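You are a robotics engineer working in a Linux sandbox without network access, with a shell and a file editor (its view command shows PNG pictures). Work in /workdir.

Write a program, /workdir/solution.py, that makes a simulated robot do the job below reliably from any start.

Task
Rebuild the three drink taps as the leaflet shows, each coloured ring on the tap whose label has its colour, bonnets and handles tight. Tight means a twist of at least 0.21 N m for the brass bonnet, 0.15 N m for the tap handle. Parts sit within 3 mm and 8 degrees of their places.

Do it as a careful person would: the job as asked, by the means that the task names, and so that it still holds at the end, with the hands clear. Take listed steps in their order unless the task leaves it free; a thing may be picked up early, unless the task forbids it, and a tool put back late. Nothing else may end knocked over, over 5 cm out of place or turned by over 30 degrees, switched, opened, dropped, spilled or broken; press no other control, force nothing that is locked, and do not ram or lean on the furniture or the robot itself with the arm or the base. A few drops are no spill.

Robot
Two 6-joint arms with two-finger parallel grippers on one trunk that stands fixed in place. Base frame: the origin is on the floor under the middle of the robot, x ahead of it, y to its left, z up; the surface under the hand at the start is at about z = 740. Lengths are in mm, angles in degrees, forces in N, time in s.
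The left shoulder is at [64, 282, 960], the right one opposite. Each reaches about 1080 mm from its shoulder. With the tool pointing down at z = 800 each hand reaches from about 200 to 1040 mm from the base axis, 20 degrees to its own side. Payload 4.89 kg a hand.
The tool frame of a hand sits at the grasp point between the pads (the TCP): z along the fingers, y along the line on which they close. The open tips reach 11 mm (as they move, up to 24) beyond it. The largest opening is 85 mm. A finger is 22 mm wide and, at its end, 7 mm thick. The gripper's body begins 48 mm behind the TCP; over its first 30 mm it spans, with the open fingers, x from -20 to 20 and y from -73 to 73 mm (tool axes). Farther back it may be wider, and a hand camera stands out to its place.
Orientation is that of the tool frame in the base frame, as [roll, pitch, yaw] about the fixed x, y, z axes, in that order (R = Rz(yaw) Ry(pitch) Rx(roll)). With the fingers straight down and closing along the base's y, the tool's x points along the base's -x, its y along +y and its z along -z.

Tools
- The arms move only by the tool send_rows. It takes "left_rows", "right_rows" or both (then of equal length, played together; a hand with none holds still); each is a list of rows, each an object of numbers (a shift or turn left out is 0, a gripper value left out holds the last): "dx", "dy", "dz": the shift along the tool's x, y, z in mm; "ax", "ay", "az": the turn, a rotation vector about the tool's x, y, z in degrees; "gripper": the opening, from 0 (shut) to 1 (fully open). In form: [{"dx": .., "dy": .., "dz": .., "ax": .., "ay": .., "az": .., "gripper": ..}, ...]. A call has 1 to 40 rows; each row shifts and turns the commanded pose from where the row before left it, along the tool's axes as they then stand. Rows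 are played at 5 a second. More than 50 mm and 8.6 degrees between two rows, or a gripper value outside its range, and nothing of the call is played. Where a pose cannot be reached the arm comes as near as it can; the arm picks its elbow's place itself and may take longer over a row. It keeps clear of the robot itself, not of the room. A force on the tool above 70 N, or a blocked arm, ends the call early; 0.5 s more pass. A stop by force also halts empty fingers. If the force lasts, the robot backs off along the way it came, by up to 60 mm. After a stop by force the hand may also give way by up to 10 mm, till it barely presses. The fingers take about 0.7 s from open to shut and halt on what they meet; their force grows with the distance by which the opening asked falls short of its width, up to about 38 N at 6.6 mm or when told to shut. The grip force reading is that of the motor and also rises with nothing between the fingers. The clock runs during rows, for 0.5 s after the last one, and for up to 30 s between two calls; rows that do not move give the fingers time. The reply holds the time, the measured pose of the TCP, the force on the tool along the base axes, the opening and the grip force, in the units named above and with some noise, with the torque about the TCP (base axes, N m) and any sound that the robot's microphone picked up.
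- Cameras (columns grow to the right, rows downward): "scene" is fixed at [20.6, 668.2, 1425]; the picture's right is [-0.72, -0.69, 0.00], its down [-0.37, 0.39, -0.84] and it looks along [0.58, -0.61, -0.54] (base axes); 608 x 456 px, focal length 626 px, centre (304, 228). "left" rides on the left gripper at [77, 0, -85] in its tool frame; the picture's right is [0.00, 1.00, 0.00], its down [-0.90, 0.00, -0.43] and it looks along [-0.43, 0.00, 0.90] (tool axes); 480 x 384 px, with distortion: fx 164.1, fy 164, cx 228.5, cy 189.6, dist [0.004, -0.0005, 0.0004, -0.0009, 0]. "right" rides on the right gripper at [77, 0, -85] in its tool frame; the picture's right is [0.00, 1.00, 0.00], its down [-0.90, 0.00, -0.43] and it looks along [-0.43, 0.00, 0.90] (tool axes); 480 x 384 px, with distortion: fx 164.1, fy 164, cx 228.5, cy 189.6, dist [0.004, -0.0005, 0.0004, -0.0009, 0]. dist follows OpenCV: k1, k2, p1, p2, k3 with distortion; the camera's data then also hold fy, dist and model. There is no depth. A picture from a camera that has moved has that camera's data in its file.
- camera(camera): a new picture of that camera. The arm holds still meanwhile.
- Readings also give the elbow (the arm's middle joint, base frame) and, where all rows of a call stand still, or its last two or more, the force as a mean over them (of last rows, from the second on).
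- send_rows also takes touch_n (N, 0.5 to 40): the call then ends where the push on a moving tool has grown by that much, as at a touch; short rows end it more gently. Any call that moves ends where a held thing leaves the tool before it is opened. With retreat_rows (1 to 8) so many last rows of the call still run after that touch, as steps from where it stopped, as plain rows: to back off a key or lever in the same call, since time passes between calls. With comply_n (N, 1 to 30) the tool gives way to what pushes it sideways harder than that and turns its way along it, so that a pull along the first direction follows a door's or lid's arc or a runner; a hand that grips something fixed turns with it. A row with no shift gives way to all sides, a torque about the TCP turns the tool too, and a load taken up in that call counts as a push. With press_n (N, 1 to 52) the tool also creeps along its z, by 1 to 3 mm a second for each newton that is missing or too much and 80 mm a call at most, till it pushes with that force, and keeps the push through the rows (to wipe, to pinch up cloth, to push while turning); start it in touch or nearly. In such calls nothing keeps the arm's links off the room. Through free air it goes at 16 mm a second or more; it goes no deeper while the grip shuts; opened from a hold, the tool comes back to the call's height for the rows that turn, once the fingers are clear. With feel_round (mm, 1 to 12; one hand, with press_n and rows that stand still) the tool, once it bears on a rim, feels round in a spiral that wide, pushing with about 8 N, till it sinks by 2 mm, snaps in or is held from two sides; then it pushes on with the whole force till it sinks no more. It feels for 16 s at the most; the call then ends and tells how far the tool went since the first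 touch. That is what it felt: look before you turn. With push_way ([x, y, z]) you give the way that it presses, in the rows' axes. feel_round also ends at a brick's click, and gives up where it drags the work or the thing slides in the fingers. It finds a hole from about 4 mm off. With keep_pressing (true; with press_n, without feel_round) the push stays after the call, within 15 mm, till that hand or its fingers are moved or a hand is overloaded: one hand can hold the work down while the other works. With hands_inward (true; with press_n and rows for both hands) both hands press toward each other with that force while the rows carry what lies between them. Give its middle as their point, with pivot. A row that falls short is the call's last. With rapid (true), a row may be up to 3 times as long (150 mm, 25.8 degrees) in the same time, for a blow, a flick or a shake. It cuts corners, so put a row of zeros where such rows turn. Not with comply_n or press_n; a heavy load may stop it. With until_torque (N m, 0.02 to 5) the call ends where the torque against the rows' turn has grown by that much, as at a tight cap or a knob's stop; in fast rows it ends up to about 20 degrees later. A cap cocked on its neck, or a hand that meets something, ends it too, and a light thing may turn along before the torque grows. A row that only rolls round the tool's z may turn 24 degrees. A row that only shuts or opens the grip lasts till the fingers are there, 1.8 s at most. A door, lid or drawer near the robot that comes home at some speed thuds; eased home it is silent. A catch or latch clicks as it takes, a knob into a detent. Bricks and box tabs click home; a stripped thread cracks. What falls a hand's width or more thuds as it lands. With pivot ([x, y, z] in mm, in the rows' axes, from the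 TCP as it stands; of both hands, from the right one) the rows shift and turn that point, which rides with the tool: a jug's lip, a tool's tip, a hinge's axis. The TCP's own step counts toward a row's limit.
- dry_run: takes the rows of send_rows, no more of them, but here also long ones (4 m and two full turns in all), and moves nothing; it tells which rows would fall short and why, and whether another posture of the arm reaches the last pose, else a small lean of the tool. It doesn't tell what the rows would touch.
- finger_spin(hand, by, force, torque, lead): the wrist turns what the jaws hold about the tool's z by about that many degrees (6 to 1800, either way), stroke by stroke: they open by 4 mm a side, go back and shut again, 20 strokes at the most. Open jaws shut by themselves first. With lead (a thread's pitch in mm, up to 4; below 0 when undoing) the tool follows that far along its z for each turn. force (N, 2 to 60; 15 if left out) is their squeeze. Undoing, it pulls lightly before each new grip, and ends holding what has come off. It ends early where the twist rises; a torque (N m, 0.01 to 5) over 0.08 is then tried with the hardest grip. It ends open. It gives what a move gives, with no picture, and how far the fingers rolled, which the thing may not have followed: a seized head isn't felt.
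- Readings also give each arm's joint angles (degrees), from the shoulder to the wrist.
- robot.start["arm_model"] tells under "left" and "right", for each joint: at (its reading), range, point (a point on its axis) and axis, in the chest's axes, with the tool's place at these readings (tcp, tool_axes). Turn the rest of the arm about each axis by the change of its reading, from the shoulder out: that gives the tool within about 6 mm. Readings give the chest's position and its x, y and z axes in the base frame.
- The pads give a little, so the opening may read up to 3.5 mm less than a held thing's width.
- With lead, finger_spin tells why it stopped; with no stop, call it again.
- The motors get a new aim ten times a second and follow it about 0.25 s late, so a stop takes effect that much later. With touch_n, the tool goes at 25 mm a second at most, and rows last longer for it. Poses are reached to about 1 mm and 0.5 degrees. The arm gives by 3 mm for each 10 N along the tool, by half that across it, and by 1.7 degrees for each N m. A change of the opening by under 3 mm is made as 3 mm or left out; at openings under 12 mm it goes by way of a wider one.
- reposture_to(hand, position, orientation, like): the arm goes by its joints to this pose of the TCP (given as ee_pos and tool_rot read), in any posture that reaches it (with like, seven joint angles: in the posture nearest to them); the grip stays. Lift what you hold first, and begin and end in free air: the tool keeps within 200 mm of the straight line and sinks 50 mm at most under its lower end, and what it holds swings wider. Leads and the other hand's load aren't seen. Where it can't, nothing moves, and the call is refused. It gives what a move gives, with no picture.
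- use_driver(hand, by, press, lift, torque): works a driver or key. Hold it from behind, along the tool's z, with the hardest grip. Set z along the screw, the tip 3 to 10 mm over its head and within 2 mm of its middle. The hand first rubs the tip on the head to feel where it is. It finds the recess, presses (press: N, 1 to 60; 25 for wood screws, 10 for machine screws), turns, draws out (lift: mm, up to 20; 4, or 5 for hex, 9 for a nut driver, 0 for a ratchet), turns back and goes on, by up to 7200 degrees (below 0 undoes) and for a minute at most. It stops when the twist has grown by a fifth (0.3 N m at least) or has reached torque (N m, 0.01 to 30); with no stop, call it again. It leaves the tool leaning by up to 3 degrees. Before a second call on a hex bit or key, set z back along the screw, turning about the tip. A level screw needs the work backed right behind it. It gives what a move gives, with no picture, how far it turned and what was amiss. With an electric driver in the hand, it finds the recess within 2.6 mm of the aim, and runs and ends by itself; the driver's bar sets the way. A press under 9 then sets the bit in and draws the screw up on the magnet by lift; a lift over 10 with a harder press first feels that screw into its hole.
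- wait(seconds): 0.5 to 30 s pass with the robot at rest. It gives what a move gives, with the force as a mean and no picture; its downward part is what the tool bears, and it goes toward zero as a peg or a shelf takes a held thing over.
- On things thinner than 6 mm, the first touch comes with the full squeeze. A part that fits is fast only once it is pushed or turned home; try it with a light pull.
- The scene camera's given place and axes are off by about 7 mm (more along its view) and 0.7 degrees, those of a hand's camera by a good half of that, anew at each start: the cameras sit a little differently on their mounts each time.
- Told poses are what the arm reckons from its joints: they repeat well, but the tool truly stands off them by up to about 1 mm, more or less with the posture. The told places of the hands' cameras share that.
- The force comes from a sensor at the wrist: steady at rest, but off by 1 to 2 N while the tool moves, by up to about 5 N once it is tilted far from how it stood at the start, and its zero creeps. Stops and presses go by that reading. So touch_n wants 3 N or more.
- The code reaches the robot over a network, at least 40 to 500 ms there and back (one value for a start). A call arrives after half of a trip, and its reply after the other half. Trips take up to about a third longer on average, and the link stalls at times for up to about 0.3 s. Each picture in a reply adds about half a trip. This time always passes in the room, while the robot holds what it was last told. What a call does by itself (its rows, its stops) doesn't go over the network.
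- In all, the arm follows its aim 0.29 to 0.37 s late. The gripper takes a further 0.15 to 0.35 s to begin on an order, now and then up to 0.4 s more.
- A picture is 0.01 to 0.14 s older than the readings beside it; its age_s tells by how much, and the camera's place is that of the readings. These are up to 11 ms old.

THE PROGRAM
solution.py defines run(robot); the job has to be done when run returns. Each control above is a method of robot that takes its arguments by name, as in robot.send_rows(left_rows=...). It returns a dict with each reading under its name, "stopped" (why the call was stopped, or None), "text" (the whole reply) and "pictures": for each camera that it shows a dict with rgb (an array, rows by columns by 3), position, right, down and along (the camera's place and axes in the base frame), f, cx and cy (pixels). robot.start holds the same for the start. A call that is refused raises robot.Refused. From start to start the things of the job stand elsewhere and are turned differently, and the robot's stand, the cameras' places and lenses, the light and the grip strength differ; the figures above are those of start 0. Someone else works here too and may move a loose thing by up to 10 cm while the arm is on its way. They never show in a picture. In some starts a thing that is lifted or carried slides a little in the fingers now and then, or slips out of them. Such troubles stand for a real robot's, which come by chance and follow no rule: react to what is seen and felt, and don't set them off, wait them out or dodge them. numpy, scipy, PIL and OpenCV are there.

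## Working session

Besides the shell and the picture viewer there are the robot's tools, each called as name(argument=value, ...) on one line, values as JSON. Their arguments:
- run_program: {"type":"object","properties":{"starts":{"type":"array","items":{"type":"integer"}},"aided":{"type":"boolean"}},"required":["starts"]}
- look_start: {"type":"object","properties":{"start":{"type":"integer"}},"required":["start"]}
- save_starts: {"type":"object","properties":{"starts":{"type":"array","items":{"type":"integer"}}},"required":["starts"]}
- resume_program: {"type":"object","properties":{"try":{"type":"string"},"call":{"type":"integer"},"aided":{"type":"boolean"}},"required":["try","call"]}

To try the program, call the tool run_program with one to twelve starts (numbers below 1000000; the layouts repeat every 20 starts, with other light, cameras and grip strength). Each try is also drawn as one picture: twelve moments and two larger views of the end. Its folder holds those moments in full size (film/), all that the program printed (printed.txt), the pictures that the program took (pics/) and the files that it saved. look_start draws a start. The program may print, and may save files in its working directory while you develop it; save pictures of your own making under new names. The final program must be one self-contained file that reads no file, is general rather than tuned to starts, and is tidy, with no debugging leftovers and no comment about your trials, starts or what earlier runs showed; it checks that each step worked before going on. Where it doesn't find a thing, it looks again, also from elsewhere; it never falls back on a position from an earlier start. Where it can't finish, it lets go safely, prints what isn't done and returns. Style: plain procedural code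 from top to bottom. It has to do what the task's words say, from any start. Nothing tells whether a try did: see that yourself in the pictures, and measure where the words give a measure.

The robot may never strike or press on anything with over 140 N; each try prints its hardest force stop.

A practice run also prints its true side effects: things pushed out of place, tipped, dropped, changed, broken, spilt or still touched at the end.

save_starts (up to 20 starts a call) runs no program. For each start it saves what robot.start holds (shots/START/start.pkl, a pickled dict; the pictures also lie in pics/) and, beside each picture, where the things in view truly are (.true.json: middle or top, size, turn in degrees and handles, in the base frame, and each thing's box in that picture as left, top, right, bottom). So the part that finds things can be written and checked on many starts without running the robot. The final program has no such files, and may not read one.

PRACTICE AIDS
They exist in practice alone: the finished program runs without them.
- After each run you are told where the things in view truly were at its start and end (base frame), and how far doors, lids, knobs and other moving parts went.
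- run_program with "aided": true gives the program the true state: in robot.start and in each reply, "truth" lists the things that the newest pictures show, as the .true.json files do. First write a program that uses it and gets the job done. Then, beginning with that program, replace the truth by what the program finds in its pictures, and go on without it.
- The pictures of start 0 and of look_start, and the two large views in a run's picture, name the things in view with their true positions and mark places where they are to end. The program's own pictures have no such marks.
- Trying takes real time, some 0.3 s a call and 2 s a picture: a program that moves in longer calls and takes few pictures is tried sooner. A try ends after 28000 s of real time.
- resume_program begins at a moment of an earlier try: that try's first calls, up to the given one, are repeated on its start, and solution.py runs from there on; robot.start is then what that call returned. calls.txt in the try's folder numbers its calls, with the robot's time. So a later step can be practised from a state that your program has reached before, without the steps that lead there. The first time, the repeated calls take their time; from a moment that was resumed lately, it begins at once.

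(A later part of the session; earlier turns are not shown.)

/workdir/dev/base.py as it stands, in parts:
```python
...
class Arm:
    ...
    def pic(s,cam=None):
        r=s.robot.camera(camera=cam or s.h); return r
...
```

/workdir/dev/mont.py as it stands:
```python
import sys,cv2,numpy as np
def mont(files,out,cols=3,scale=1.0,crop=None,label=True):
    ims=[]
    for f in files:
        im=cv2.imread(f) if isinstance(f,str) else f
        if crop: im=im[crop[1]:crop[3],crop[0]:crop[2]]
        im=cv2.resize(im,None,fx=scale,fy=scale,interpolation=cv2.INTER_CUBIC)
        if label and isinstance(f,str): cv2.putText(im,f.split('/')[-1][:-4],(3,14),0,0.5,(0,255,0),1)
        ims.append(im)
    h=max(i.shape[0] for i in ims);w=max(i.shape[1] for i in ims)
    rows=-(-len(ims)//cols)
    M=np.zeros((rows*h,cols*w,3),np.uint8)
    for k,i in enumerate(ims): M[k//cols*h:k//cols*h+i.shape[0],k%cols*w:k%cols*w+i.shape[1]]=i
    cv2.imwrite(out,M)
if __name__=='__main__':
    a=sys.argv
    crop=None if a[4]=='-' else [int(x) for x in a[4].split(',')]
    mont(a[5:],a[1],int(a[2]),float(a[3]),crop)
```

```bash
cd /workdir; ls; ls runs; cat dev/base.py; cat dev/e9.py; cat dev/geo.py
```

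```text
dev
pics
runs
shots
solution.py
start0
v
002_start0
003_start0
004_start0
005_start0
006_start0
007_start0
008_start0
009_start0
010_start0
import numpy as np, pickle, cv2
from scipy.spatial.transform import Rotation as Rot
def pose(r,h):
    return np.array(r[h+'_ee_pos'],float), Rot.from_euler('xyz',r[h+'_tool_rot'],degrees=True)
def down(yaw=0,pitch=0):
    return Rot.from_euler('z',yaw,degrees=True)*Rot.from_euler('y',pitch,degrees=True)*Rot.from_euler('y',180,degrees=True)
class Arm:
    def __init__(s,robot,h):
        s.robot=robot; s.h=h; s.r=robot.start; s.p,s.R=pose(robot.start,h)
    def rows(s,p,R,step=45,astep=8,g=None):
        p=np.array(p,float)
        rv=(s.R.inv()*R).as_rotvec(degrees=True)
        n=int(max(1,np.ceil(np.linalg.norm(p-s.p)/step),np.ceil(np.linalg.norm(rv)/astep)))
        rows=[];Rc=s.R
        for i in range(n):
            d=Rc.inv().apply((p-s.p)/n)
            row=dict(dx=d[0],dy=d[1],dz=d[2],ax=rv[0]/n,ay=rv[1]/n,az=rv[2]/n)
            row={k:float(v) for k,v in row.items()}
            if g is not None: row['gripper']=g
            rows.append(row); Rc=Rc*Rot.from_rotvec(rv/n,degrees=True)
        return rows
    def go(s,p,R=None,step=45,g=None,**kw):
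        R=s.R if R is None else R
        rows=s.rows(p,R,step=step,g=g)
        for i in range(0,len(rows),40):
            s.r=s.robot.send_rows(**{s.h+'_rows':rows[i:i+40]},**kw)
        s.p=np.array(p,float); s.R=R
        q,Q=pose(s.r,s.h)
        if s.r['stopped'] and 'line' in s.r['stopped']: s.p[2]=q[2]
        elif s.r['stopped'] or 'press_n' in kw: s.p,s.R=q,Q
        elif not kw and np.linalg.norm(q-s.p)>0.7: s.p=s.p+0.7*(q-s.p)
        print(s.h,'go',np.round(p,1),'->',s.r[s.h+'_ee_pos'],s.r[s.h+'_tool_rot'],s.r[s.h+'_contact_force'],s.r[s.h+'_width'],(s.r['stopped'] or '')[:90],s.r['time_s'])
        return s.r
    def grip(s,w):
        s.r=s.robot.send_rows(**{s.h+'_rows':[{'gripper':w/85.}]})
        print(s.h,'grip',w,s.r[s.h+'_ee_pos'],s.r[s.h+'_width'],s.r[s.h+'_finger_force'],s.r[s.h+'_contact_force'],s.r['stopped'],s.r['time_s'])
    def pic(s,cam=None):
        r=s.robot.camera(camera=cam or s.h); return r
def extra(r):
    return {k:v for k,v in r.items() if k not in('text','truth','pictures','chest position','chest axes','left_elbow') and not k.startswith('right') and not k.startswith('stopped in')}
class Log:
    def __init__(s,robot):
        s.robot=robot; s.start=robot.start; s.Refused=robot.Refused; s.log=[('start',{},robot.start)]
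    def __getattr__(s,n):
        f=getattr(s.robot,n)
        def g(**kw):
            r=f(**kw); s.log.append((n,kw,r)); return r
        return g
    def save(s):
        pickle.dump(s.log,open('log.pkl','wb'))
def run(robot):
    robot=Log(robot)
    try: main(robot)
    finally: robot.save()
def main(robot):
    L=Arm(robot,'left')
    t=np.array([627.3,192.5])
    def tr(tag):
        r=L.pic(); print('TRUTH',tag,len(robot.log)-1,[(x['name'],x['centre'],x['yaw'],x['tilt'],x['foot_top_z']) for x in r['truth'] if np.hypot(*(np.array(x['centre'][:2])-t))<20 and ('bonnet' in x['name'] or 'handle' in x['name'] or 'lever' in x['name']) or 'head' in x['name']])
    def call(n,**kw):
        r=getattr(robot,n)(**kw); L.p,L.R=pose(r,'left'); L.r=r; print(n,{k:v for k,v in kw.items() if 'rows' not in k},extra(r)); return r
    def pick(p,z,w):
        L.go([L.p[0],L.p[1],1000]); L.go([*p,1000],down(0),g=w/85); L.go([*p,820]); L.pic(); L.go([*p,z]); L.pic(); L.grip(0); L.pic(); L.go([*p,1000]); L.pic()
    def put(z0,z1,w,press=8):
        L.go([*t,1000],down(4)); L.go([*t,z0+15]); L.go([*t,z0]); tr('hover')
        r=L.go([*t,z1],step=2,touch_n=4); tr('touch')
        call('send_rows',left_rows=[{}]*5,press_n=press,feel_round=3); tr('felt')
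        r=L.go([L.p[0],L.p[1],z1],step=2,touch_n=6); tr('down')
    def leave(w):
        L.grip(w); tr('open'); L.go([L.p[0],L.p[1],L.p[2]+50]); tr('up')

    def curve(lim,n=25):
        for k in range(n):
            r=robot.send_rows(left_rows=[{'az':1.5},{},{}]); print(k,r['left_tool_rot'],r['left_moment'],r['left_mean force'],r['left_width'],r['stopped'],[k for k in r if 'sound' in k or 'hear' in k])
            if k%5==4: tr('c')
            if abs(r['left_moment'][2])>lim: break
        L.p,L.R=pose(r,'left'); tr('c')
    def put2(z0,z1):
        L.go([*t,1020],down(4)); L.go([*t,z0+15]); L.go([*t,z0]); tr('hover')
        r=L.go([*t,z1],step=2,touch_n=4); tr('touch')

    call('send_rows',left_rows=[{}]*5,press_n=6,feel_round=3); tr('felt')
    for k in range(6):
        r=call('send_rows',left_rows=[{'az':20}]*(7 if k==0 else 14),press_n=4,until_torque=0.1); tr('man')
        if r['stopped']: break
        r=robot.send_rows(left_rows=[{'gripper':40/85}]+[{'az':-20}]*14); tr('open')
        r=robot.send_rows(left_rows=[{'gripper':0}])
    curve(0.35,20)
    leave(50)
import pickle,numpy as np,sys,cv2
from scipy.spatial.transform import Rotation as Rot
from scipy.optimize import least_squares
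from scipy.ndimage import map_coordinates
sys.path.insert(0,'/workdir/dev')
from mont import mont
def cam(p,m):
    R=np.array([p['right'],p['down'],p['along']]).T
    return p['position']+R@m[3:6], R@Rot.from_rotvec(m[:3],degrees=True).as_matrix()
def proj(p,m,P):
    C,R=cam(p,m); d=(np.asarray(P,float)-C)@R
    x,y=d[...,0]/d[...,2],d[...,1]/d[...,2]
    k1,k2,p1,p2,k3=p.get('dist',np.zeros(5)); r=x*x+y*y
    s=1+k1*r+k2*r*r
    fs=1+(m[6] if len(m)>6 else 0)/100
    cx,cy=(m[7:9] if len(m)>7 else (0,0))
    return np.stack([p['cx']+cx+fs*p['f']*(x*s+2*p1*x*y+p2*(r+2*x*x)),p['cy']+cy+fs*p.get('fy',p['f'])*(y*s+p1*(r+2*y*y)+2*p2*x*y)],-1)
def ortho(p,m,z,o,yaw,xr,yr,s):
    X,Y=np.meshgrid(np.arange(xr[0],xr[1],1/s),np.arange(yr[1],yr[0],-1/s))
    c,sn=np.cos(np.radians(yaw)),np.sin(np.radians(yaw))
    P=np.stack([o[0]+c*X-sn*Y,o[1]+sn*X+c*Y,0*X+z],-1)
    uv=proj(p,m,P).astype(np.float32)
    return cv2.remap(p['rgb'],uv[...,0],uv[...,1],cv2.INTER_CUBIC)
def edges(img,uv,n,rng):
    t=np.arange(-rng,rng+.01,.25)
    tan=np.stack([-n[:,1],n[:,0]],1)
    prof=0
    for k in (-.7,0,.7):
        q=(uv+k*tan)[:,None]+t[None,:,None]*n[:,None]
        prof=prof+cv2.remap(img,q[...,0].astype(np.float32),q[...,1].astype(np.float32),cv2.INTER_LINEAR)/3
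    g=np.linalg.norm(prof[:,4:]-prof[:,:-4],axis=2); t=t[2:-2]
    w=g*np.exp(-.5*(t/(rng*.9))**2)
    i=np.clip(w.argmax(1),2,len(t)-3); a=np.arange(len(i))
    y0,y1,y2=g[a,i-2],g[a,i],g[a,i+2]
    off=np.clip(.5*(y0-y2)/np.minimum(y0-2*y1+y2,-1e-6),-1,1)*.5
    return t[i]+off,y1
```

```bash
cd /workdir; cat dev/ba1.py; cat dev/mont.py; cat dev/show.sh; tail -n 30 runs/010_start0/calls.txt; tail -n 40 runs/010_start0/printed.txt | cut -c1-220
```

```text
from geo import *
log=pickle.load(open('/workdir/runs/003_start0/log.pkl','rb'))
idx=[3,6,8,10,14,16,18,21,23,25,27,29,31]
V=[log[i][2]['pictures']['left'] for i in idx]
I=[cv2.GaussianBlur(p['rgb'].astype(np.float32),(0,0),.6) for p in V]
names='rx ry rz tx ty tz f cx cy X Y yaw lw ly0 ly1 lz lp ty0 tz0 tp R r'.split()
x=np.array([0,0,0,0,0,0,0,0,0,653,103,-86,37,-78,-56,743,90,-20,852,90,11.5,7.])
def model(x):
    d=dict(zip(names,x)); P=[];T=[];K=[]
    for c in (-1,0,1):
        for s in np.linspace(-.85,.85,10):
            for y in (d['ly0'],d['ly1']): P.append([c*d['lp']+s*d['lw'],y,d['lz']]);T.append([1,0,0]);K.append(0 if y==d['ly0'] else 1)
        for s in np.linspace(.2,.8,4):
            for e in (-1,1): P.append([c*d['lp']+e*d['lw'],d['ly0']+s*(d['ly1']-d['ly0']),d['lz']]);T.append([0,1,0]);K.append(2)
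        for k,r in ((3,d['R']),(4,d['r'])):
            for a in np.arange(24)*np.pi/12: P.append([c*d['tp']+r*np.cos(a),d['ty0']+r*np.sin(a),d['tz0']]);T.append([-np.sin(a),np.cos(a),0]);K.append(k)
    R=Rot.from_euler('z',d['yaw'],degrees=True)
    return R.apply(P)+[d['X'],d['Y'],0],R.apply(T),np.array(K)
def solve(x,free,rng,use=(0,1,2,3,4)):
    P,T,K=model(x); obs=[]
    for p,im in zip(V,I):
        uv=proj(p,x[:9],P); t=proj(p,x[:9],P+.1*T)-uv; n=np.stack([-t[:,1],t[:,0]],1); n/=np.linalg.norm(n,axis=1)[:,None]
        o,g=edges(im,uv,n,rng); ok=(g>12)&(uv.min(1)>5)&(uv[:,0]<475)&(uv[:,1]<220)&np.isin(K,use)
        obs.append((ok,uv+o[:,None]*n,n))
    fi=[names.index(f) for f in free.split()]
    def res(v,split=False):
        y=x.copy(); y[fi]=v; P,_,_=model(y)
        r=[((proj(p,y[:9],P)-q)*n).sum(1)[ok] for p,(ok,q,n) in zip(V,obs)]
        return r if split else np.concatenate(r)
    s=least_squares(res,x[fi],loss='cauchy',f_scale=rng*.12)
    r=res(s.x,True); x=x.copy(); x[fi]=s.x
    print(rng,np.round([np.median(abs(a)) for a in r],2),{n:round(float(v),2) for n,v in zip(names,x)})
    return x
# start: neck centres clicked roughly
x[3:6]=[4,3,0]
best=None
R=np.array([V[0]['right'],V[0]['down'],V[0]['along']])
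x[3:6]=R@np.array([-3.5,-4.5,-5])
for r in (6,5,4,3): x=solve(x,'rx ry rz tx ty tz X Y yaw ty0',r)
for r in (3,2,2,2): x=solve(x,'rx ry rz tx ty tz X Y yaw ty0 lw ly0 lz lp tp R r',r)
for r in (2,2): x=solve(x,'rx ry rz tx ty tz X Y yaw ty0 lw ly0 lz lp tp R r f cx cy',r)
np.save('x0.npy',x)
ims=[]
for p in [V[0],V[3],V[8],V[12]]:
    ims.append(ortho(p,x[:9],x[15],x[9:11],x[11],(-160,160),(-100,60),2.5)[:,:,::-1].copy())
for p in [V[0],V[3]]:
    ims.append(ortho(p,x[:9],852,x[9:11],x[11],(-160,160),(-100,60),2.5)[:,:,::-1].copy())
mont(ims,'/workdir/v/m.png',2)
import sys,cv2,numpy as np
def mont(files,out,cols=3,scale=1.0,crop=None,label=True):
    ims=[]
    for f in files:
        im=cv2.imread(f) if isinstance(f,str) else f
        if crop: im=im[crop[1]:crop[3],crop[0]:crop[2]]
        im=cv2.resize(im,None,fx=scale,fy=scale,interpolation=cv2.INTER_CUBIC)
        if label and isinstance(f,str): cv2.putText(im,f.split('/')[-1][:-4],(3,14),0,0.5,(0,255,0),1)
        ims.append(im)
    h=max(i.shape[0] for i in ims);w=max(i.shape[1] for i in ims)
    rows=-(-len(ims)//cols)
    M=np.zeros((rows*h,cols*w,3),np.uint8)
    for k,i in enumerate(ims): M[k//cols*h:k//cols*h+i.shape[0],k%cols*w:k%cols*w+i.shape[1]]=i
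    cv2.imwrite(out,M)
if __name__=='__main__':
    a=sys.argv
    crop=None if a[4]=='-' else [int(x) for x in a[4].split(',')]
    mont(a[5:],a[1],int(a[2]),float(a[3]),crop)
sed -E "s/'left_joint angles': \[[^]]*\], //; s/left_//g; s/tap lever/lev/g; s/\.0([],])/\1/g; s/stopped in row/STOP/g; s/\(left hand\)//g; s/the force on the tool changed by as much as was asked.*c /TOUCH /; s/; the commanded pose is now the measured one//; s/left joints allow a turn about the tool's z of/turn/; s/'//g" $1 | cut -c1-${2:-330}
282 401.3 s camera
283 402.7 s send_rows
284 403.9 s send_rows
285 405.2 s send_rows
286 406.5 s send_rows
287 407.8 s send_rows
288 407.9 s camera
289 409.2 s send_rows
290 410.4 s send_rows
291 411.7 s send_rows
292 413.0 s send_rows
293 414.3 s send_rows
294 414.4 s camera
295 415.7 s send_rows
296 417.0 s send_rows
297 418.2 s send_rows
298 419.5 s send_rows
299 420.8 s send_rows
300 420.9 s camera
301 422.2 s send_rows
302 423.5 s send_rows
303 424.8 s send_rows
304 426.1 s send_rows
305 427.4 s send_rows
306 427.4 s camera
307 427.5 s camera
308 429.3 s send_rows
309 429.3 s camera
310 430.4 s send_rows
311 430.5 s camera
send_rows {'press_n': 4, 'until_torque': 0.1} {'stopped': None, 'time_s': 371.3, 'left_ee_pos': [627.9, 190.4, 961.5], 'left_tool_rot': [-179.4, -0.3, 43.1], 'left_contact_force': [-1.7, 2.3, 2.5], 'left_moment': [0.24, 
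TRUTH man 14 [('tap head', [653.0, 102.0, 796.0], -86.0, 0, [740.0, 852.0]), ('tap lever', [627.0, 191.0, 860.0], -90.0, 2, [828.0, 892.0]), ('brass bonnet', [627.0, 191.0, 854.0], -172.0, 0, [844.0, 865.0]), ('tap handl
TRUTH open 16 [('tap head', [653.0, 102.0, 796.0], -86.0, 0, [740.0, 852.0]), ('tap lever', [627.0, 191.0, 860.0], -90.0, 1, [829.0, 892.0]), ('brass bonnet', [627.0, 191.0, 854.0], -172.0, 0, [844.0, 865.0]), ('tap hand
send_rows {'press_n': 4, 'until_torque': 0.1} {'stopped': None, 'time_s': 381.4, 'left_ee_pos': [627.4, 190.2, 959.4], 'left_tool_rot': [-179.4, -0.2, 43.5], 'left_contact_force': [-2.3, 0.8, 3.4], 'left_moment': [0.2, 0
TRUTH man 19 [('tap head', [653.0, 102.0, 796.0], -86.0, 0, [740.0, 852.0]), ('tap lever', [627.0, 190.0, 860.0], -91.0, 2, [828.0, 892.0]), ('brass bonnet', [627.0, 191.0, 854.0], -172.0, 0, [844.0, 865.0]), ('tap handl
TRUTH open 21 [('tap head', [653.0, 102.0, 796.0], -86.0, 0, [740.0, 852.0]), ('tap lever', [627.0, 191.0, 860.0], -90.0, 1, [829.0, 892.0]), ('brass bonnet', [627.0, 191.0, 854.0], -172.0, 0, [844.0, 865.0]), ('tap hand
send_rows {'press_n': 4, 'until_torque': 0.1} {'stopped': None, 'time_s': 392.3, 'left_ee_pos': [627.5, 190.1, 957.1], 'left_tool_rot': [-179.4, -0.4, 43.3], 'left_contact_force': [-1.7, 1.7, 2.5], 'left_moment': [0.1, 0
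TRUTH man 24 [('tap head', [653.0, 102.0, 796.0], -86.0, 0, [740.0, 852.0]), ('tap lever', [627.0, 190.0, 860.0], -91.0, 2, [828.0, 892.0]), ('brass bonnet', [627.0, 191.0, 854.0], -172.0, 0, [844.0, 865.0]), ('tap handl
TRUTH open 26 [('tap head', [653.0, 102.0, 796.0], -86.0, 0, [740.0, 852.0]), ('tap lever', [627.0, 191.0, 860.0], -91.0, 1, [829.0, 892.0]), ('brass bonnet', [627.0, 191.0, 854.0], -172.0, 0, [844.0, 865.0]), ('tap hand
send_rows {'press_n': 4, 'until_torque': 0.1} {'stopped': 'stopped in row 9 (left hand): the torque grew by the amount asked; the commanded pose is now the measured one', 'time_s': 401.3, 'left_ee_pos': [626.9, 191.1, 95
TRUTH man 29 [('tap head', [653.0, 102.0, 796.0], -86.0, 0, [740.0, 852.0]), ('tap lever', [627.0, 191.0, 861.0], -92.0, 1, [829.0, 892.0]), ('brass bonnet', [627.0, 191.0, 854.0], -172.0, 0, [844.0, 865.0]), ('tap handl
0 [179.7, 0.1, 171.1] [0.05, 0.02, 0.05] [-0.59, 0.38, -0.2] 28.3 None []
1 [179.7, 0.0, 169.6] [0.1, 0.04, 0.06] [-2.18, 1.91, 0.03] 28.3 None []
2 [179.7, 0.0, 168.1] [0.09, 0.0, 0.06] [-1.61, 1.4, 0.05] 28.3 None []
3 [179.7, -0.1, 166.7] [0.03, 0.02, 0.06] [-2.32, 2.64, 0.45] 28.3 None []
4 [179.8, 0.0, 165.3] [-0.02, -0.03, 0.06] [-1.02, 1.15, 0.21] 28.3 None []
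TRUTH c 35 [('tap head', [653.0, 102.0, 796.0], -86.0, 0, [740.0, 852.0]), ('tap lever', [627.0, 191.0, 861.0], -92.0, 1, [829.0, 892.0]), ('brass bonnet', [627.0, 191.0, 854.0], -172.0, 0, [844.0, 865.0]), ('tap handle'
5 [179.7, -0.1, 163.8] [0.04, 0.0, 0.05] [-2.8, 2.45, 0.48] 28.3 None []
6 [179.8, -0.1, 162.4] [0.0, 0.0, 0.1] [-2.61, 2.94, 0.27] 28.3 None []
7 [179.8, -0.1, 160.6] [0.01, -0.03, 0.07] [-3.04, 2.79, 0.68] 28.3 None []
8 [179.8, -0.1, 159.1] [0.05, -0.02, 0.1] [-2.93, 2.61, 0.56] 28.3 None []
9 [179.8, -0.2, 157.8] [0.02, -0.01, 0.08] [-2.66, 2.75, 0.37] 28.3 None []
TRUTH c 41 [('tap head', [653.0, 102.0, 796.0], -86.0, 0, [740.0, 852.0]), ('tap lever', [627.0, 191.0, 861.0], -93.0, 1, [829.0, 892.0]), ('brass bonnet', [627.0, 191.0, 854.0], -172.0, 0, [844.0, 865.0]), ('tap handle'
10 [179.8, -0.2, 156.4] [0.04, -0.01, 0.07] [-2.9, 2.62, 0.41] 28.3 None []
11 [179.8, -0.2, 155.0] [0.01, -0.03, 0.08] [-2.94, 2.66, 0.19] 28.3 None []
12 [179.9, -0.2, 153.2] [0.06, 0.04, 0.09] [-2.47, 2.78, 0.28] 28.3 None []
13 [179.9, -0.2, 151.8] [0.02, 0.07, 0.07] [-2.42, 2.81, 0.33] 28.3 None []
14 [179.9, -0.2, 150.4] [0.02, 0.01, 0.08] [-2.79, 2.77, 0.29] 28.3 None []
TRUTH c 47 [('tap head', [653.0, 102.0, 796.0], -86.0, 0, [740.0, 852.0]), ('tap lever', [627.0, 191.0, 861.0], -93.0, 1, [829.0, 892.0]), ('brass bonnet', [627.0, 191.0, 854.0], -172.0, 0, [844.0, 865.0]), ('tap handle'
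15 [179.9, -0.2, 148.9] [0.01, 0.02, 0.1] [-2.69, 2.84, 0.25] 28.3 None []
16 [179.8, -0.2, 147.3] [-0.14, 0.11, 0.11] [-2.83, 2.94, 0.44] 28.3 None []
17 [179.9, -0.2, 146.0] [-0.03, 0.03, 0.1] [-2.65, 3.08, 0.23] 28.3 None []
18 [179.9, -0.2, 144.3] [-0.01, 0.02, 0.09] [-2.7, 2.96, 0.3] 28.3 None []
19 [179.9, -0.2, 142.7] [0.0, 0.06, 0.09] [-2.3, 2.99, 0.17] 28.3 None []
TRUTH c 53 [('tap head', [653.0, 102.0, 796.0], -86.0, 0, [740.0, 852.0]), ('tap lever', [627.0, 191.0, 861.0], -93.0, 0, [829.0, 892.0]), ('brass bonnet', [627.0, 191.0, 854.0], -172.0, 0, [844.0, 865.0]), ('tap handle'
TRUTH c 54 [('tap head', [653.0, 102.0, 796.0], -86.0, 0, [740.0, 852.0]), ('tap lever', [627.0, 191.0, 861.0], -93.0, 0, [829.0, 892.0]), ('brass bonnet', [627.0, 191.0, 854.0], -172.0, 0, [844.0, 865.0]), ('tap handle'
left grip 50 [626.4, 192.2, 955.4] 50.4 0.1 [-0.1, -0.3, -0.3] None 429.3
TRUTH open 56 [('tap head', [653.0, 102.0, 796.0], -86.0, 0, [740.0, 852.0]), ('tap lever', [627.0, 191.0, 861.0], -93.0, 0, [829.0, 892.0]), ('brass bonnet', [627.0, 191.0, 854.0], -172.0, 0, [844.0, 865.0]), ('tap hand
left go [ 626.5  192.3 1005.5] -> [626.8, 190.7, 1006.2] [179.7, -0.3, 142.7] [0.1, -0.1, -0.7] 50.4  430.4
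TRUTH up 58 [('tap head', [653.0, 102.0, 796.0], -86.0, 0, [740.0, 852.0]), ('tap lever', [627.0, 191.0, 861.0], -93.0, 0, [829.0, 892.0]), ('brass bonnet', [627.0, 191.0, 854.0], -172.0, 0, [844.0, 865.0]), ('tap handle
```

```bash
cd /workdir; sed -n 250,283p runs/010_start0/calls.txt; grep -n "TRUTH" runs/010_start0/printed.txt | sed -E "s/.*TRUTH/T/; s/\('tap head[^)]*\)//" | cut -c1-260; cat shots/0/pics/000_left.true.json | head -c 3000; ls start0 start0/pics
```

```text
250 340.5 s send_rows
251 340.5 s camera
252 342.4 s send_rows
253 342.4 s camera
254 348.9 s send_rows
255 349.0 s camera
256 351.5 s send_rows
257 351.6 s camera
258 356.1 s send_rows
259 356.2 s camera
260 357.5 s send_rows
261 361.4 s send_rows
262 361.5 s camera
263 366.0 s send_rows
264 366.1 s camera
265 367.4 s send_rows
266 371.3 s send_rows
267 371.4 s camera
268 375.7 s send_rows
269 375.8 s camera
270 377.5 s send_rows
271 381.4 s send_rows
272 381.4 s camera
273 386.2 s send_rows
274 386.2 s camera
275 387.6 s send_rows
276 392.3 s send_rows
277 392.3 s camera
278 397.3 s send_rows
279 397.3 s camera
280 398.9 s send_rows
281 401.3 s send_rows
282 401.3 s camera
283 402.7 s send_rows
T felt 2 [, ('tap lever', [627.0, 191.0, 860.0], -86.0, 1, [829.0, 892.0]), ('brass bonnet', [627.0, 191.0, 854.0], -172.0, 0, [844.0, 865.0]), ('tap handle', [628.0, 190.0, 929.0], 5.0, 1, [883.0, 976.0])]
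T man 4 [, ('tap lever', [627.0, 191.0, 860.0], -87.0, 1, [829.0, 892.0]), ('brass bonnet', [627.0, 191.0, 854.0], -172.0, 0, [844.0, 865.0]), ('tap handle', [626.0, 190.0, 929.0], -135.0, 1, [883.0, 975.0])]
T open 6 [, ('tap lever', [627.0, 191.0, 860.0], -88.0, 1, [829.0, 892.0]), ('brass bonnet', [627.0, 191.0, 854.0], -172.0, 0, [844.0, 865.0]), ('tap handle', [626.0, 190.0, 929.0], -136.0, 1, [883.0, 975.0])]
T man 9 [, ('tap lever', [627.0, 191.0, 860.0], -89.0, 2, [828.0, 892.0]), ('brass bonnet', [627.0, 191.0, 854.0], -172.0, 0, [844.0, 865.0]), ('tap handle', [626.0, 189.0, 928.0], -55.0, 2, [881.0, 974.0])]
T open 11 [, ('tap lever', [627.0, 191.0, 860.0], -89.0, 1, [829.0, 892.0]), ('brass bonnet', [627.0, 191.0, 854.0], -172.0, 0, [844.0, 865.0]), ('tap handle', [626.0, 190.0, 928.0], -55.0, 1, [882.0, 974.0])]
T man 14 [, ('tap lever', [627.0, 191.0, 860.0], -90.0, 2, [828.0, 892.0]), ('brass bonnet', [627.0, 191.0, 854.0], -172.0, 0, [844.0, 865.0]), ('tap handle', [626.0, 189.0, 927.0], 24.0, 2, [880.0, 973.0])]
T open 16 [, ('tap lever', [627.0, 191.0, 860.0], -90.0, 1, [829.0, 892.0]), ('brass bonnet', [627.0, 191.0, 854.0], -172.0, 0, [844.0, 865.0]), ('tap handle', [626.0, 190.0, 927.0], 25.0, 1, [881.0, 973.0])]
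T man 19 [, ('tap lever', [627.0, 190.0, 860.0], -91.0, 2, [828.0, 892.0]), ('brass bonnet', [627.0, 191.0, 854.0], -172.0, 0, [844.0, 865.0]), ('tap handle', [626.0, 189.0, 926.0], 105.0, 2, [879.0, 973.0])]
T open 21 [, ('tap lever', [627.0, 191.0, 860.0], -90.0, 1, [829.0, 892.0]), ('brass bonnet', [627.0, 191.0, 854.0], -172.0, 0, [844.0, 865.0]), ('tap handle', [626.0, 190.0, 926.0], 105.0, 1, [880.0, 972.0])]
T man 24 [, ('tap lever', [627.0, 190.0, 860.0], -91.0, 2, [828.0, 892.0]), ('brass bonnet', [627.0, 191.0, 854.0], -172.0, 0, [844.0, 865.0]), ('tap handle', [626.0, 189.0, 925.0], -176.0, 2, [878.0, 972.0])]
T open 26 [, ('tap lever', [627.0, 191.0, 860.0], -91.0, 1, [829.0, 892.0]), ('brass bonnet', [627.0, 191.0, 854.0], -172.0, 0, [844.0, 865.0]), ('tap handle', [626.0, 190.0, 925.0], -175.0, 1, [879.0, 972.0])]
T man 29 [, ('tap lever', [627.0, 191.0, 861.0], -92.0, 1, [829.0, 892.0]), ('brass bonnet', [627.0, 191.0, 854.0], -172.0, 0, [844.0, 865.0]), ('tap handle', [628.0, 190.0, 925.0], 34.0, 1, [878.0, 971.0])]
T c 35 [, ('tap lever', [627.0, 191.0, 861.0], -92.0, 1, [829.0, 892.0]), ('brass bonnet', [627.0, 191.0, 854.0], -172.0, 0, [844.0, 865.0]), ('tap handle', [628.0, 190.0, 925.0], 27.0, 1, [878.0, 971.0])]
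T c 41 [, ('tap lever', [627.0, 191.0, 861.0], -93.0, 1, [829.0, 892.0]), ('brass bonnet', [627.0, 191.0, 854.0], -172.0, 0, [844.0, 865.0]), ('tap handle', [628.0, 190.0, 925.0], 19.0, 1, [878.0, 971.0])]
T c 47 [, ('tap lever', [627.0, 191.0, 861.0], -93.0, 1, [829.0, 892.0]), ('brass bonnet', [627.0, 191.0, 854.0], -172.0, 0, [844.0, 865.0]), ('tap handle', [628.0, 190.0, 925.0], 12.0, 1, [878.0, 971.0])]
T c 53 [, ('tap lever', [627.0, 191.0, 861.0], -93.0, 0, [829.0, 892.0]), ('brass bonnet', [627.0, 191.0, 854.0], -172.0, 0, [844.0, 865.0]), ('tap handle', [628.0, 190.0, 925.0], 4.0, 0, [878.0, 971.0])]
T c 54 [, ('tap lever', [627.0, 191.0, 861.0], -93.0, 0, [829.0, 892.0]), ('brass bonnet', [627.0, 191.0, 854.0], -172.0, 0, [844.0, 865.0]), ('tap handle', [628.0, 190.0, 925.0], 4.0, 0, [878.0, 971.0])]
T open 56 [, ('tap lever', [627.0, 191.0, 861.0], -93.0, 0, [829.0, 892.0]), ('brass bonnet', [627.0, 191.0, 854.0], -172.0, 0, [844.0, 865.0]), ('tap handle', [627.0, 191.0, 925.0], 4.0, 0, [879.0, 971.0])]
T up 58 [, ('tap lever', [627.0, 191.0, 861.0], -93.0, 0, [829.0, 892.0]), ('brass bonnet', [627.0, 191.0, 854.0], -172.0, 0, [844.0, 865.0]), ('tap handle', [627.0, 191.0, 925.0], 4.0, 0, [879.0, 971.0])]
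{"time_s": 0.0, "things": [{"name": "tap head", "centre": [653.0, 103.0, 796.0], "size": [290.0, 160.0, 112.0], "yaw": -86.0, "tilt": 0, "foot_top_z": [740.0, 852.0], "box": [79, 130, 214, 212]}, {"name": "tap lever", "centre": [584.0, 330.0, 777.0], "size": [13.0, 13.0, 64.0], "yaw": -81.0, "tilt": 0, "foot_top_z": [745.0, 808.0], "box": [241, 137, 247, 146]}, {"name": "nylon bush", "centre": [580.0, -323.0, 744.0], "size": [21.0, 20.0, 8.0], "yaw": -110.0, "tilt": 0, "foot_top_z": [740.0, 748.0], "box": [-27, 133, -14, 142]}, {"name": "blue ring", "centre": [441.0, 145.0, 747.0], "size": [24.0, 23.0, 14.0], "yaw": 56.0, "tilt": 0, "foot_top_z": [740.0, 754.0], "box": [151, 61, 164, 77]}, {"name": "tap lever", "centre": [643.0, 340.0, 777.0], "size": [13.0, 13.0, 64.0], "yaw": -81.0, "tilt": 0, "foot_top_z": [745.0, 808.0], "box": [244, 162, 250, 172]}, {"name": "nylon bush", "centre": [714.0, -236.0, 744.0], "size": [21.0, 20.0, 8.0], "yaw": 24.0, "tilt": 0, "foot_top_z": [740.0, 748.0], "box": [35, 183, 46, 191]}, {"name": "red ring", "centre": [688.0, -85.0, 747.0], "size": [24.0, 23.0, 14.0], "yaw": -43.0, "tilt": 0, "foot_top_z": [740.0, 754.0], "box": [84, 176, 97, 184]}, {"name": "tap lever", "centre": [703.0, 349.0, 777.0], "size": [13.0, 13.0, 64.0], "yaw": -81.0, "tilt": 0, "foot_top_z": [745.0, 808.0], "box": [246, 184, 253, 195]}, {"name": "nylon bush", "centre": [530.0, 78.0, 744.0], "size": [21.0, 20.0, 8.0], "yaw": -54.0, "tilt": 0, "foot_top_z": [740.0, 748.0], "box": [131, 110, 142, 120]}, {"name": "yellow ring", "centre": [598.0, -109.0, 747.0], "size": [24.0, 23.0, 14.0], "yaw": 36.0, "tilt": 0, "foot_top_z": [740.0, 754.0], "box": [60, 140, 75, 151]}, {"name": "brass bonnet", "centre": [529.0, -66.0, 750.0], "size": [31.0, 31.0, 21.0], "yaw": -173.0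, "tilt": 0, "foot_top_z": [740.0, 761.0], "box": [61, 108, 83, 123]}, {"name": "tap handle", "centre": [575.0, 389.0, 810.0], "size": [29.0, 29.0, 92.0], "yaw": 99.0, "tilt": 0, "foot_top_z": [764.0, 856.0], "box": [265, 132, 287, 150]}, {"name": "brass bonnet", "centre": [720.0, -292.0, 750.0], "size": [31.0, 31.0, 21.0], "yaw": 48.0, "tilt": 0, "foot_top_z": [740.0, 761.0], "box": [8, 184, 29, 197]}, {"name": "tap handle", "centre": [634.0, 399.0, 810.0], "size": [29.0, 29.0, 92.0], "yaw": 99.0, "tilt": 0, "foot_top_z": [764.0, 856.0], "box": [266, 157, 287, 179]}, {"name": "brass bonnet", "centre": [542.0, -137.0, 750.0], "size": [31.0, 31.0, 21.0], "yaw": -3.0, "tilt": 0, "foot_top_z": [740.0, 761.0], "box": [32, 114, 56, 129]}, {"name": "tap handle", "centre": [693.0, 409.0, 810.0], "size": [29.0, 29.0, 92.0], "yaw": 99.0, "tilt": 0, "foot_top_z": [764.0, 856.0], "box": [268, 180, 287, 204]}]}start0:
pics

start0/pics:
000_left.json
000_left.png
000_right.json
000_right.png
000_scene.json
000_scene.png
```

View /workdir/start0/pics/000_scene.png

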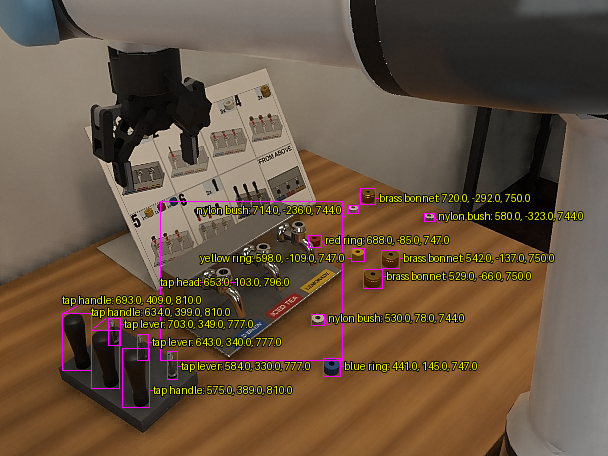

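```bash
cd /workdir; cat > dev/e10.py <<'EOF'
def main(robot):
    L=Arm(robot,'left')
    t=np.array([627.3,192.5])
    def tr(tag):
        r=L.pic(); print('T',tag,[(x['name'][-6:],x['centre'],x['yaw'],x['tilt']) for x in r['truth'] if np.hypot(*(np.array(x['centre'][:2])-t))<20 or 'head' in x['name']])
    for k in range(60):
        r=robot.send_rows(left_rows=[{'az':3},{},{}]); print(k,r['left_tool_rot'][2],r['left_moment'],r['left_mean force'],r['left_width'],r['stopped'],[(k,r[k]) for k in r if 'sound' in k or 'hear' in k])
        if k%5==4: tr('c')
        if abs(r['left_moment'][2])>0.45: break
    tr('c')
    print(r['text'])
    robot.send_rows(left_rows=[{'gripper':50/85}]); tr('open')
EOF
cat dev/base.py dev/e10.py > solution.py
```

```text
(no output)
```

resume_program(try="runs/010_start0", call=307, aided=true)

```text
start 0: the program ran to its end; ended at 453 s after 24 calls; force stops 0; side effects: none; picture: runs/011_start0/film.png
truly, at the start (base frame, mm): tap head middle [653.0, 103.0, 796.0], turned -86.0 degrees; tap lever middle [584.0, 330.0, 777.0], turned -81.0 degrees; nylon bush middle [580.0, -323.0, 744.0], turned -110.0 degrees; blue ring middle [441.0, 145.0, 747.0], turned 56.0 degrees; tap lever middle [643.0, 340.0, 777.0], turned -81.0 degrees; nylon bush middle [714.0, -236.0, 744.0], turned 24.0 degrees; red ring middle [688.0, -85.0, 747.0], turned -43.0 degrees; tap lever middle [703.0, 349.0, 777.0], turned -81.0 degrees; nylon bush middle [530.0, 78.0, 744.0], turned -54.0 degrees; yellow ring middle [598.0, -109.0, 747.0], turned 36.0 degrees; brass bonnet middle [529.0, -66.0, 750.0], turned -173.0 degrees; tap handle middle [575.0, 389.0, 810.0], turned 99.0 degrees; brass bonnet middle [720.0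, -292.0, 750.0], turned 48.0 degrees; tap handle middle [634.0, 399.0, 810.0], turned 99.0 degrees; brass bonnet middle [542.0, -137.0, 750.0], turned -3.0 degrees; tap handle middle [693.0, 409.0, 810.0], turned 99.0 degrees
truly, at the end (base frame, mm): tap head middle [653.0, 102.0, 796.0], turned -86.0 degrees; nylon bush middle [580.0, -323.0, 744.0], turned -110.0 degrees; blue ring middle [627.0, 190.0, 872.0], turned 57.0 degrees; tap lever middle [633.0, 102.0, 869.0], turned -176.0 degrees; nylon bush middle [714.0, -236.0, 744.0], turned 24.0 degrees; red ring middle [688.0, -85.0, 747.0], turned -43.0 degrees; tap lever middle [639.0, 10.0, 861.0], turned -86.0 degrees; yellow ring middle [598.0, -109.0, 747.0], turned 36.0 degrees; brass bonnet middle [627.0, 191.0, 854.0], turned -173.0 degrees; tap handle middle [627.0, 190.0, 925.0], turned -49.0 degrees; brass bonnet middle [720.0, -292.0, 750.0], turned 48.0 degrees; tap handle middle [634.0, 399.0, 810.0], turned 99.0 degrees; brass bonnet middle [542.0, -137.0, 750.0], turned -3.0 degrees; tap handle middle [693.0, 409.0, 810.0], turned 99.0 degrees; drying rack middle [639.0, 369.0, 758.0], turned -81.0 degrees; tap leaflet middle [880.0, 11.0, 873.0], turned -89.0 degrees
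15] [-2.42, 6.41, 0.32] 28.3 None []
6 121.8 [0.0, 0.02, 0.16] [-1.91, 5.89, 0.4] 28.3 None []
7 119.0 [0.0, 0.02, 0.17] [-2.81, 6.65, 0.27] 28.3 None []
8 116.1 [-0.02, 0.01, 0.18] [-2.79, 6.77, 0.6] 28.3 None []
9 113.2 [0.07, -0.01, 0.2] [-3.01, 6.54, 0.61] 28.3 None []
T c [('p head', [653.0, 102.0, 796.0], -86.0, 0), (' lever', [627.0, 191.0, 861.0], -93.0, 0), ('e ring', [627.0, 190.0, 872.0], 58.0, 0), ('bonnet', [627.0, 191.0, 854.0], -172.0, 0), ('handle', [628.0, 191.0, 925.0], -25.0, 0)]
10 109.9 [0.05, -0.06, 0.2] [-2.99, 6.45, 0.45] 28.3 None []
11 107.1 [0.03, 0.01, 0.24] [-1.15, 7.49, 0.33] 28.3 None []
12 104.0 [-0.02, 0.0, 0.29] [-0.52, 7.68, 0.29] 28.3 None []
13 101.4 [-0.03, 0.08, 0.35] [1.85, 5.62, -0.11] 28.3 None []
14 98.4 [-0.03, 0.04, 0.36] [1.89, 5.46, -0.08] 28.3 None []
T c [('p head', [653.0, 102.0, 796.0], -86.0, 0), (' lever', [627.0, 191.0, 861.0], -94.0, 0), ('e ring', [627.0, 190.0, 872.0], 57.0, 0), ('bonnet', [627.0, 191.0, 854.0], -173.0, 0), ('handle', [627.0, 190.0, 925.0], -40.0, 0)]
15 95.3 [-0.02, 0.01, 0.4] [1.72, 5.48, -0.11] 28.3 None []
16 92.6 [0.13, -0.13, 0.41] [1.44, 5.03, -0.1] 28.3 None []
17 89.3 [0.04, 0.03, 0.49] [1.6, 5.25, -0.19] 28.1 None []
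T c [('p head', [653.0, 102.0, 796.0], -86.0, 0), (' lever', [627.0, 190.0, 861.0], -94.0, 0), ('e ring', [627.0, 190.0, 872.0], 57.0, 0), ('bonnet', [627.0, 191.0, 854.0], -173.0, 0), ('handle', [627.0, 190.0, 925.0], -49.0, 0)]
time_s: 451.0
left_ee_pos: [627.7, 193.1, 955.4]
left_tool_rot: [179.9, -0.7, 89.3]
left_contact_force: [1.6, 5.1, -0.1]
left_mean force: [1.6, 5.25, -0.19]
left_moment: [0.04, 0.03, 0.49]
left_width: 28.1
left_finger_force: 38.3
left_joint angles: [9.4, 19.4, 0.0, 95.2, 114.6, 90.7, -81.3]
left_elbow: [197.9, 389.9, 1361.1]
right_ee_pos: [515.0, -221.7, 1076.2]
right_tool_rot: [180.0, 0.1, -180.0]
right_contact_force: [1.2, 0.0, 0.3]
right_mean force: [1.26, -0.37, 0.34]
right_moment: [0.04, 0.18, -0.02]
right_width: 85.2
right_finger_force: 0.0
right_joint angles: [7.9, -1.2, 0.0, 101.0, 99.9, 90.0, 7.9]
right_elbow: [50.9, -414.2, 1385.0]
left joints allow a turn about the tool's z of: [90.0, -250.0]
chest position: [0.1, 0.3, 960.0]
chest axes: [[1.0, 0.0, 0.0], [0.0, 1.0, -0.0002], [0.0, 0.0002, 1.0]]
T open [('p head', [653.0, 102.0, 796.0], -86.0, 0), (' lever', [627.0, 190.0, 861.0], -94.0, 0), ('e ring', [627.0, 190.0, 872.0], 57.0, 0), ('bonnet', [627.0, 191.0, 854.0], -173.0, 0), ('handle', [627.0, 190.0, 925.0], -49.0, 0)]
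```

```bash
cd /workdir; tail -n 6 runs/011_start0/calls.txt; head -n 8 runs/011_start0/printed.txt | cut -c1-200; cat > dev/e11.py <<'EOF'
def main(robot):
    L=Arm(robot,'left')
    t=np.array([627.3,192.5])
    def tr(tag):
        r=L.pic(); print('T',tag,[(x['name'][-6:],x['centre'],x['yaw'],x['tilt']) for x in r['truth'] if np.hypot(*(np.array(x['centre'][:2])-t))<20 or 'head' in x['name']])
    def st(a):
        r=robot.send_rows(left_rows=[{'az':a},{},{}]); print(r['left_tool_rot'][2],r['left_moment'],r['left_mean force'],r['left_width'],r['stopped'],[(k,r[k]) for k in r if 'sound' in k or 'hear' in k]); return r
    for k in range(20):
        r=st(3)
        if k%5==4: tr('c')
    for k in range(40):
        r=st(-3)
        if k%5==4: tr('c')
    robot.send_rows(left_rows=[{'gripper':50/85}]); tr('open')
EOF
cat dev/base.py dev/e11.py > solution.py
```

```text
326 448.4 s send_rows
327 449.7 s send_rows
328 451.0 s send_rows
329 451.0 s camera
330 452.8 s send_rows
331 452.9 s camera
0 139.8 [0.01, 0.04, 0.1] [-2.41, 3.12, 0.11] 28.3 None []
1 136.8 [-0.01, 0.04, 0.11] [-0.79, 4.58, -0.07] 28.3 None []
2 133.9 [0.0, -0.02, 0.11] [-1.08, 4.53, 0.02] 28.3 None []
3 130.8 [-0.01, 0.02, 0.11] [-0.57, 4.72, 0.11] 28.3 None []
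4 127.8 [0.01, 0.0, 0.14] [-1.17, 5.16, 0.03] 28.3 None []
T c [('p head', [653.0, 102.0, 796.0], -86.0, 0), (' lever', [627.0, 191.0, 861.0], -93.0, 0), ('e ring', [627.0, 190.0, 872.0], 58.0, 0), ('bonnet', [627.0, 191.0, 854.0], -172.0, 0), ('handle', [628
5 125.0 [0.02, 0.02, 0.15] [-2.42, 6.41, 0.32] 28.3 None []
6 121.8 [0.0, 0.02, 0.16] [-1.91, 5.89, 0.4] 28.3 None []
```

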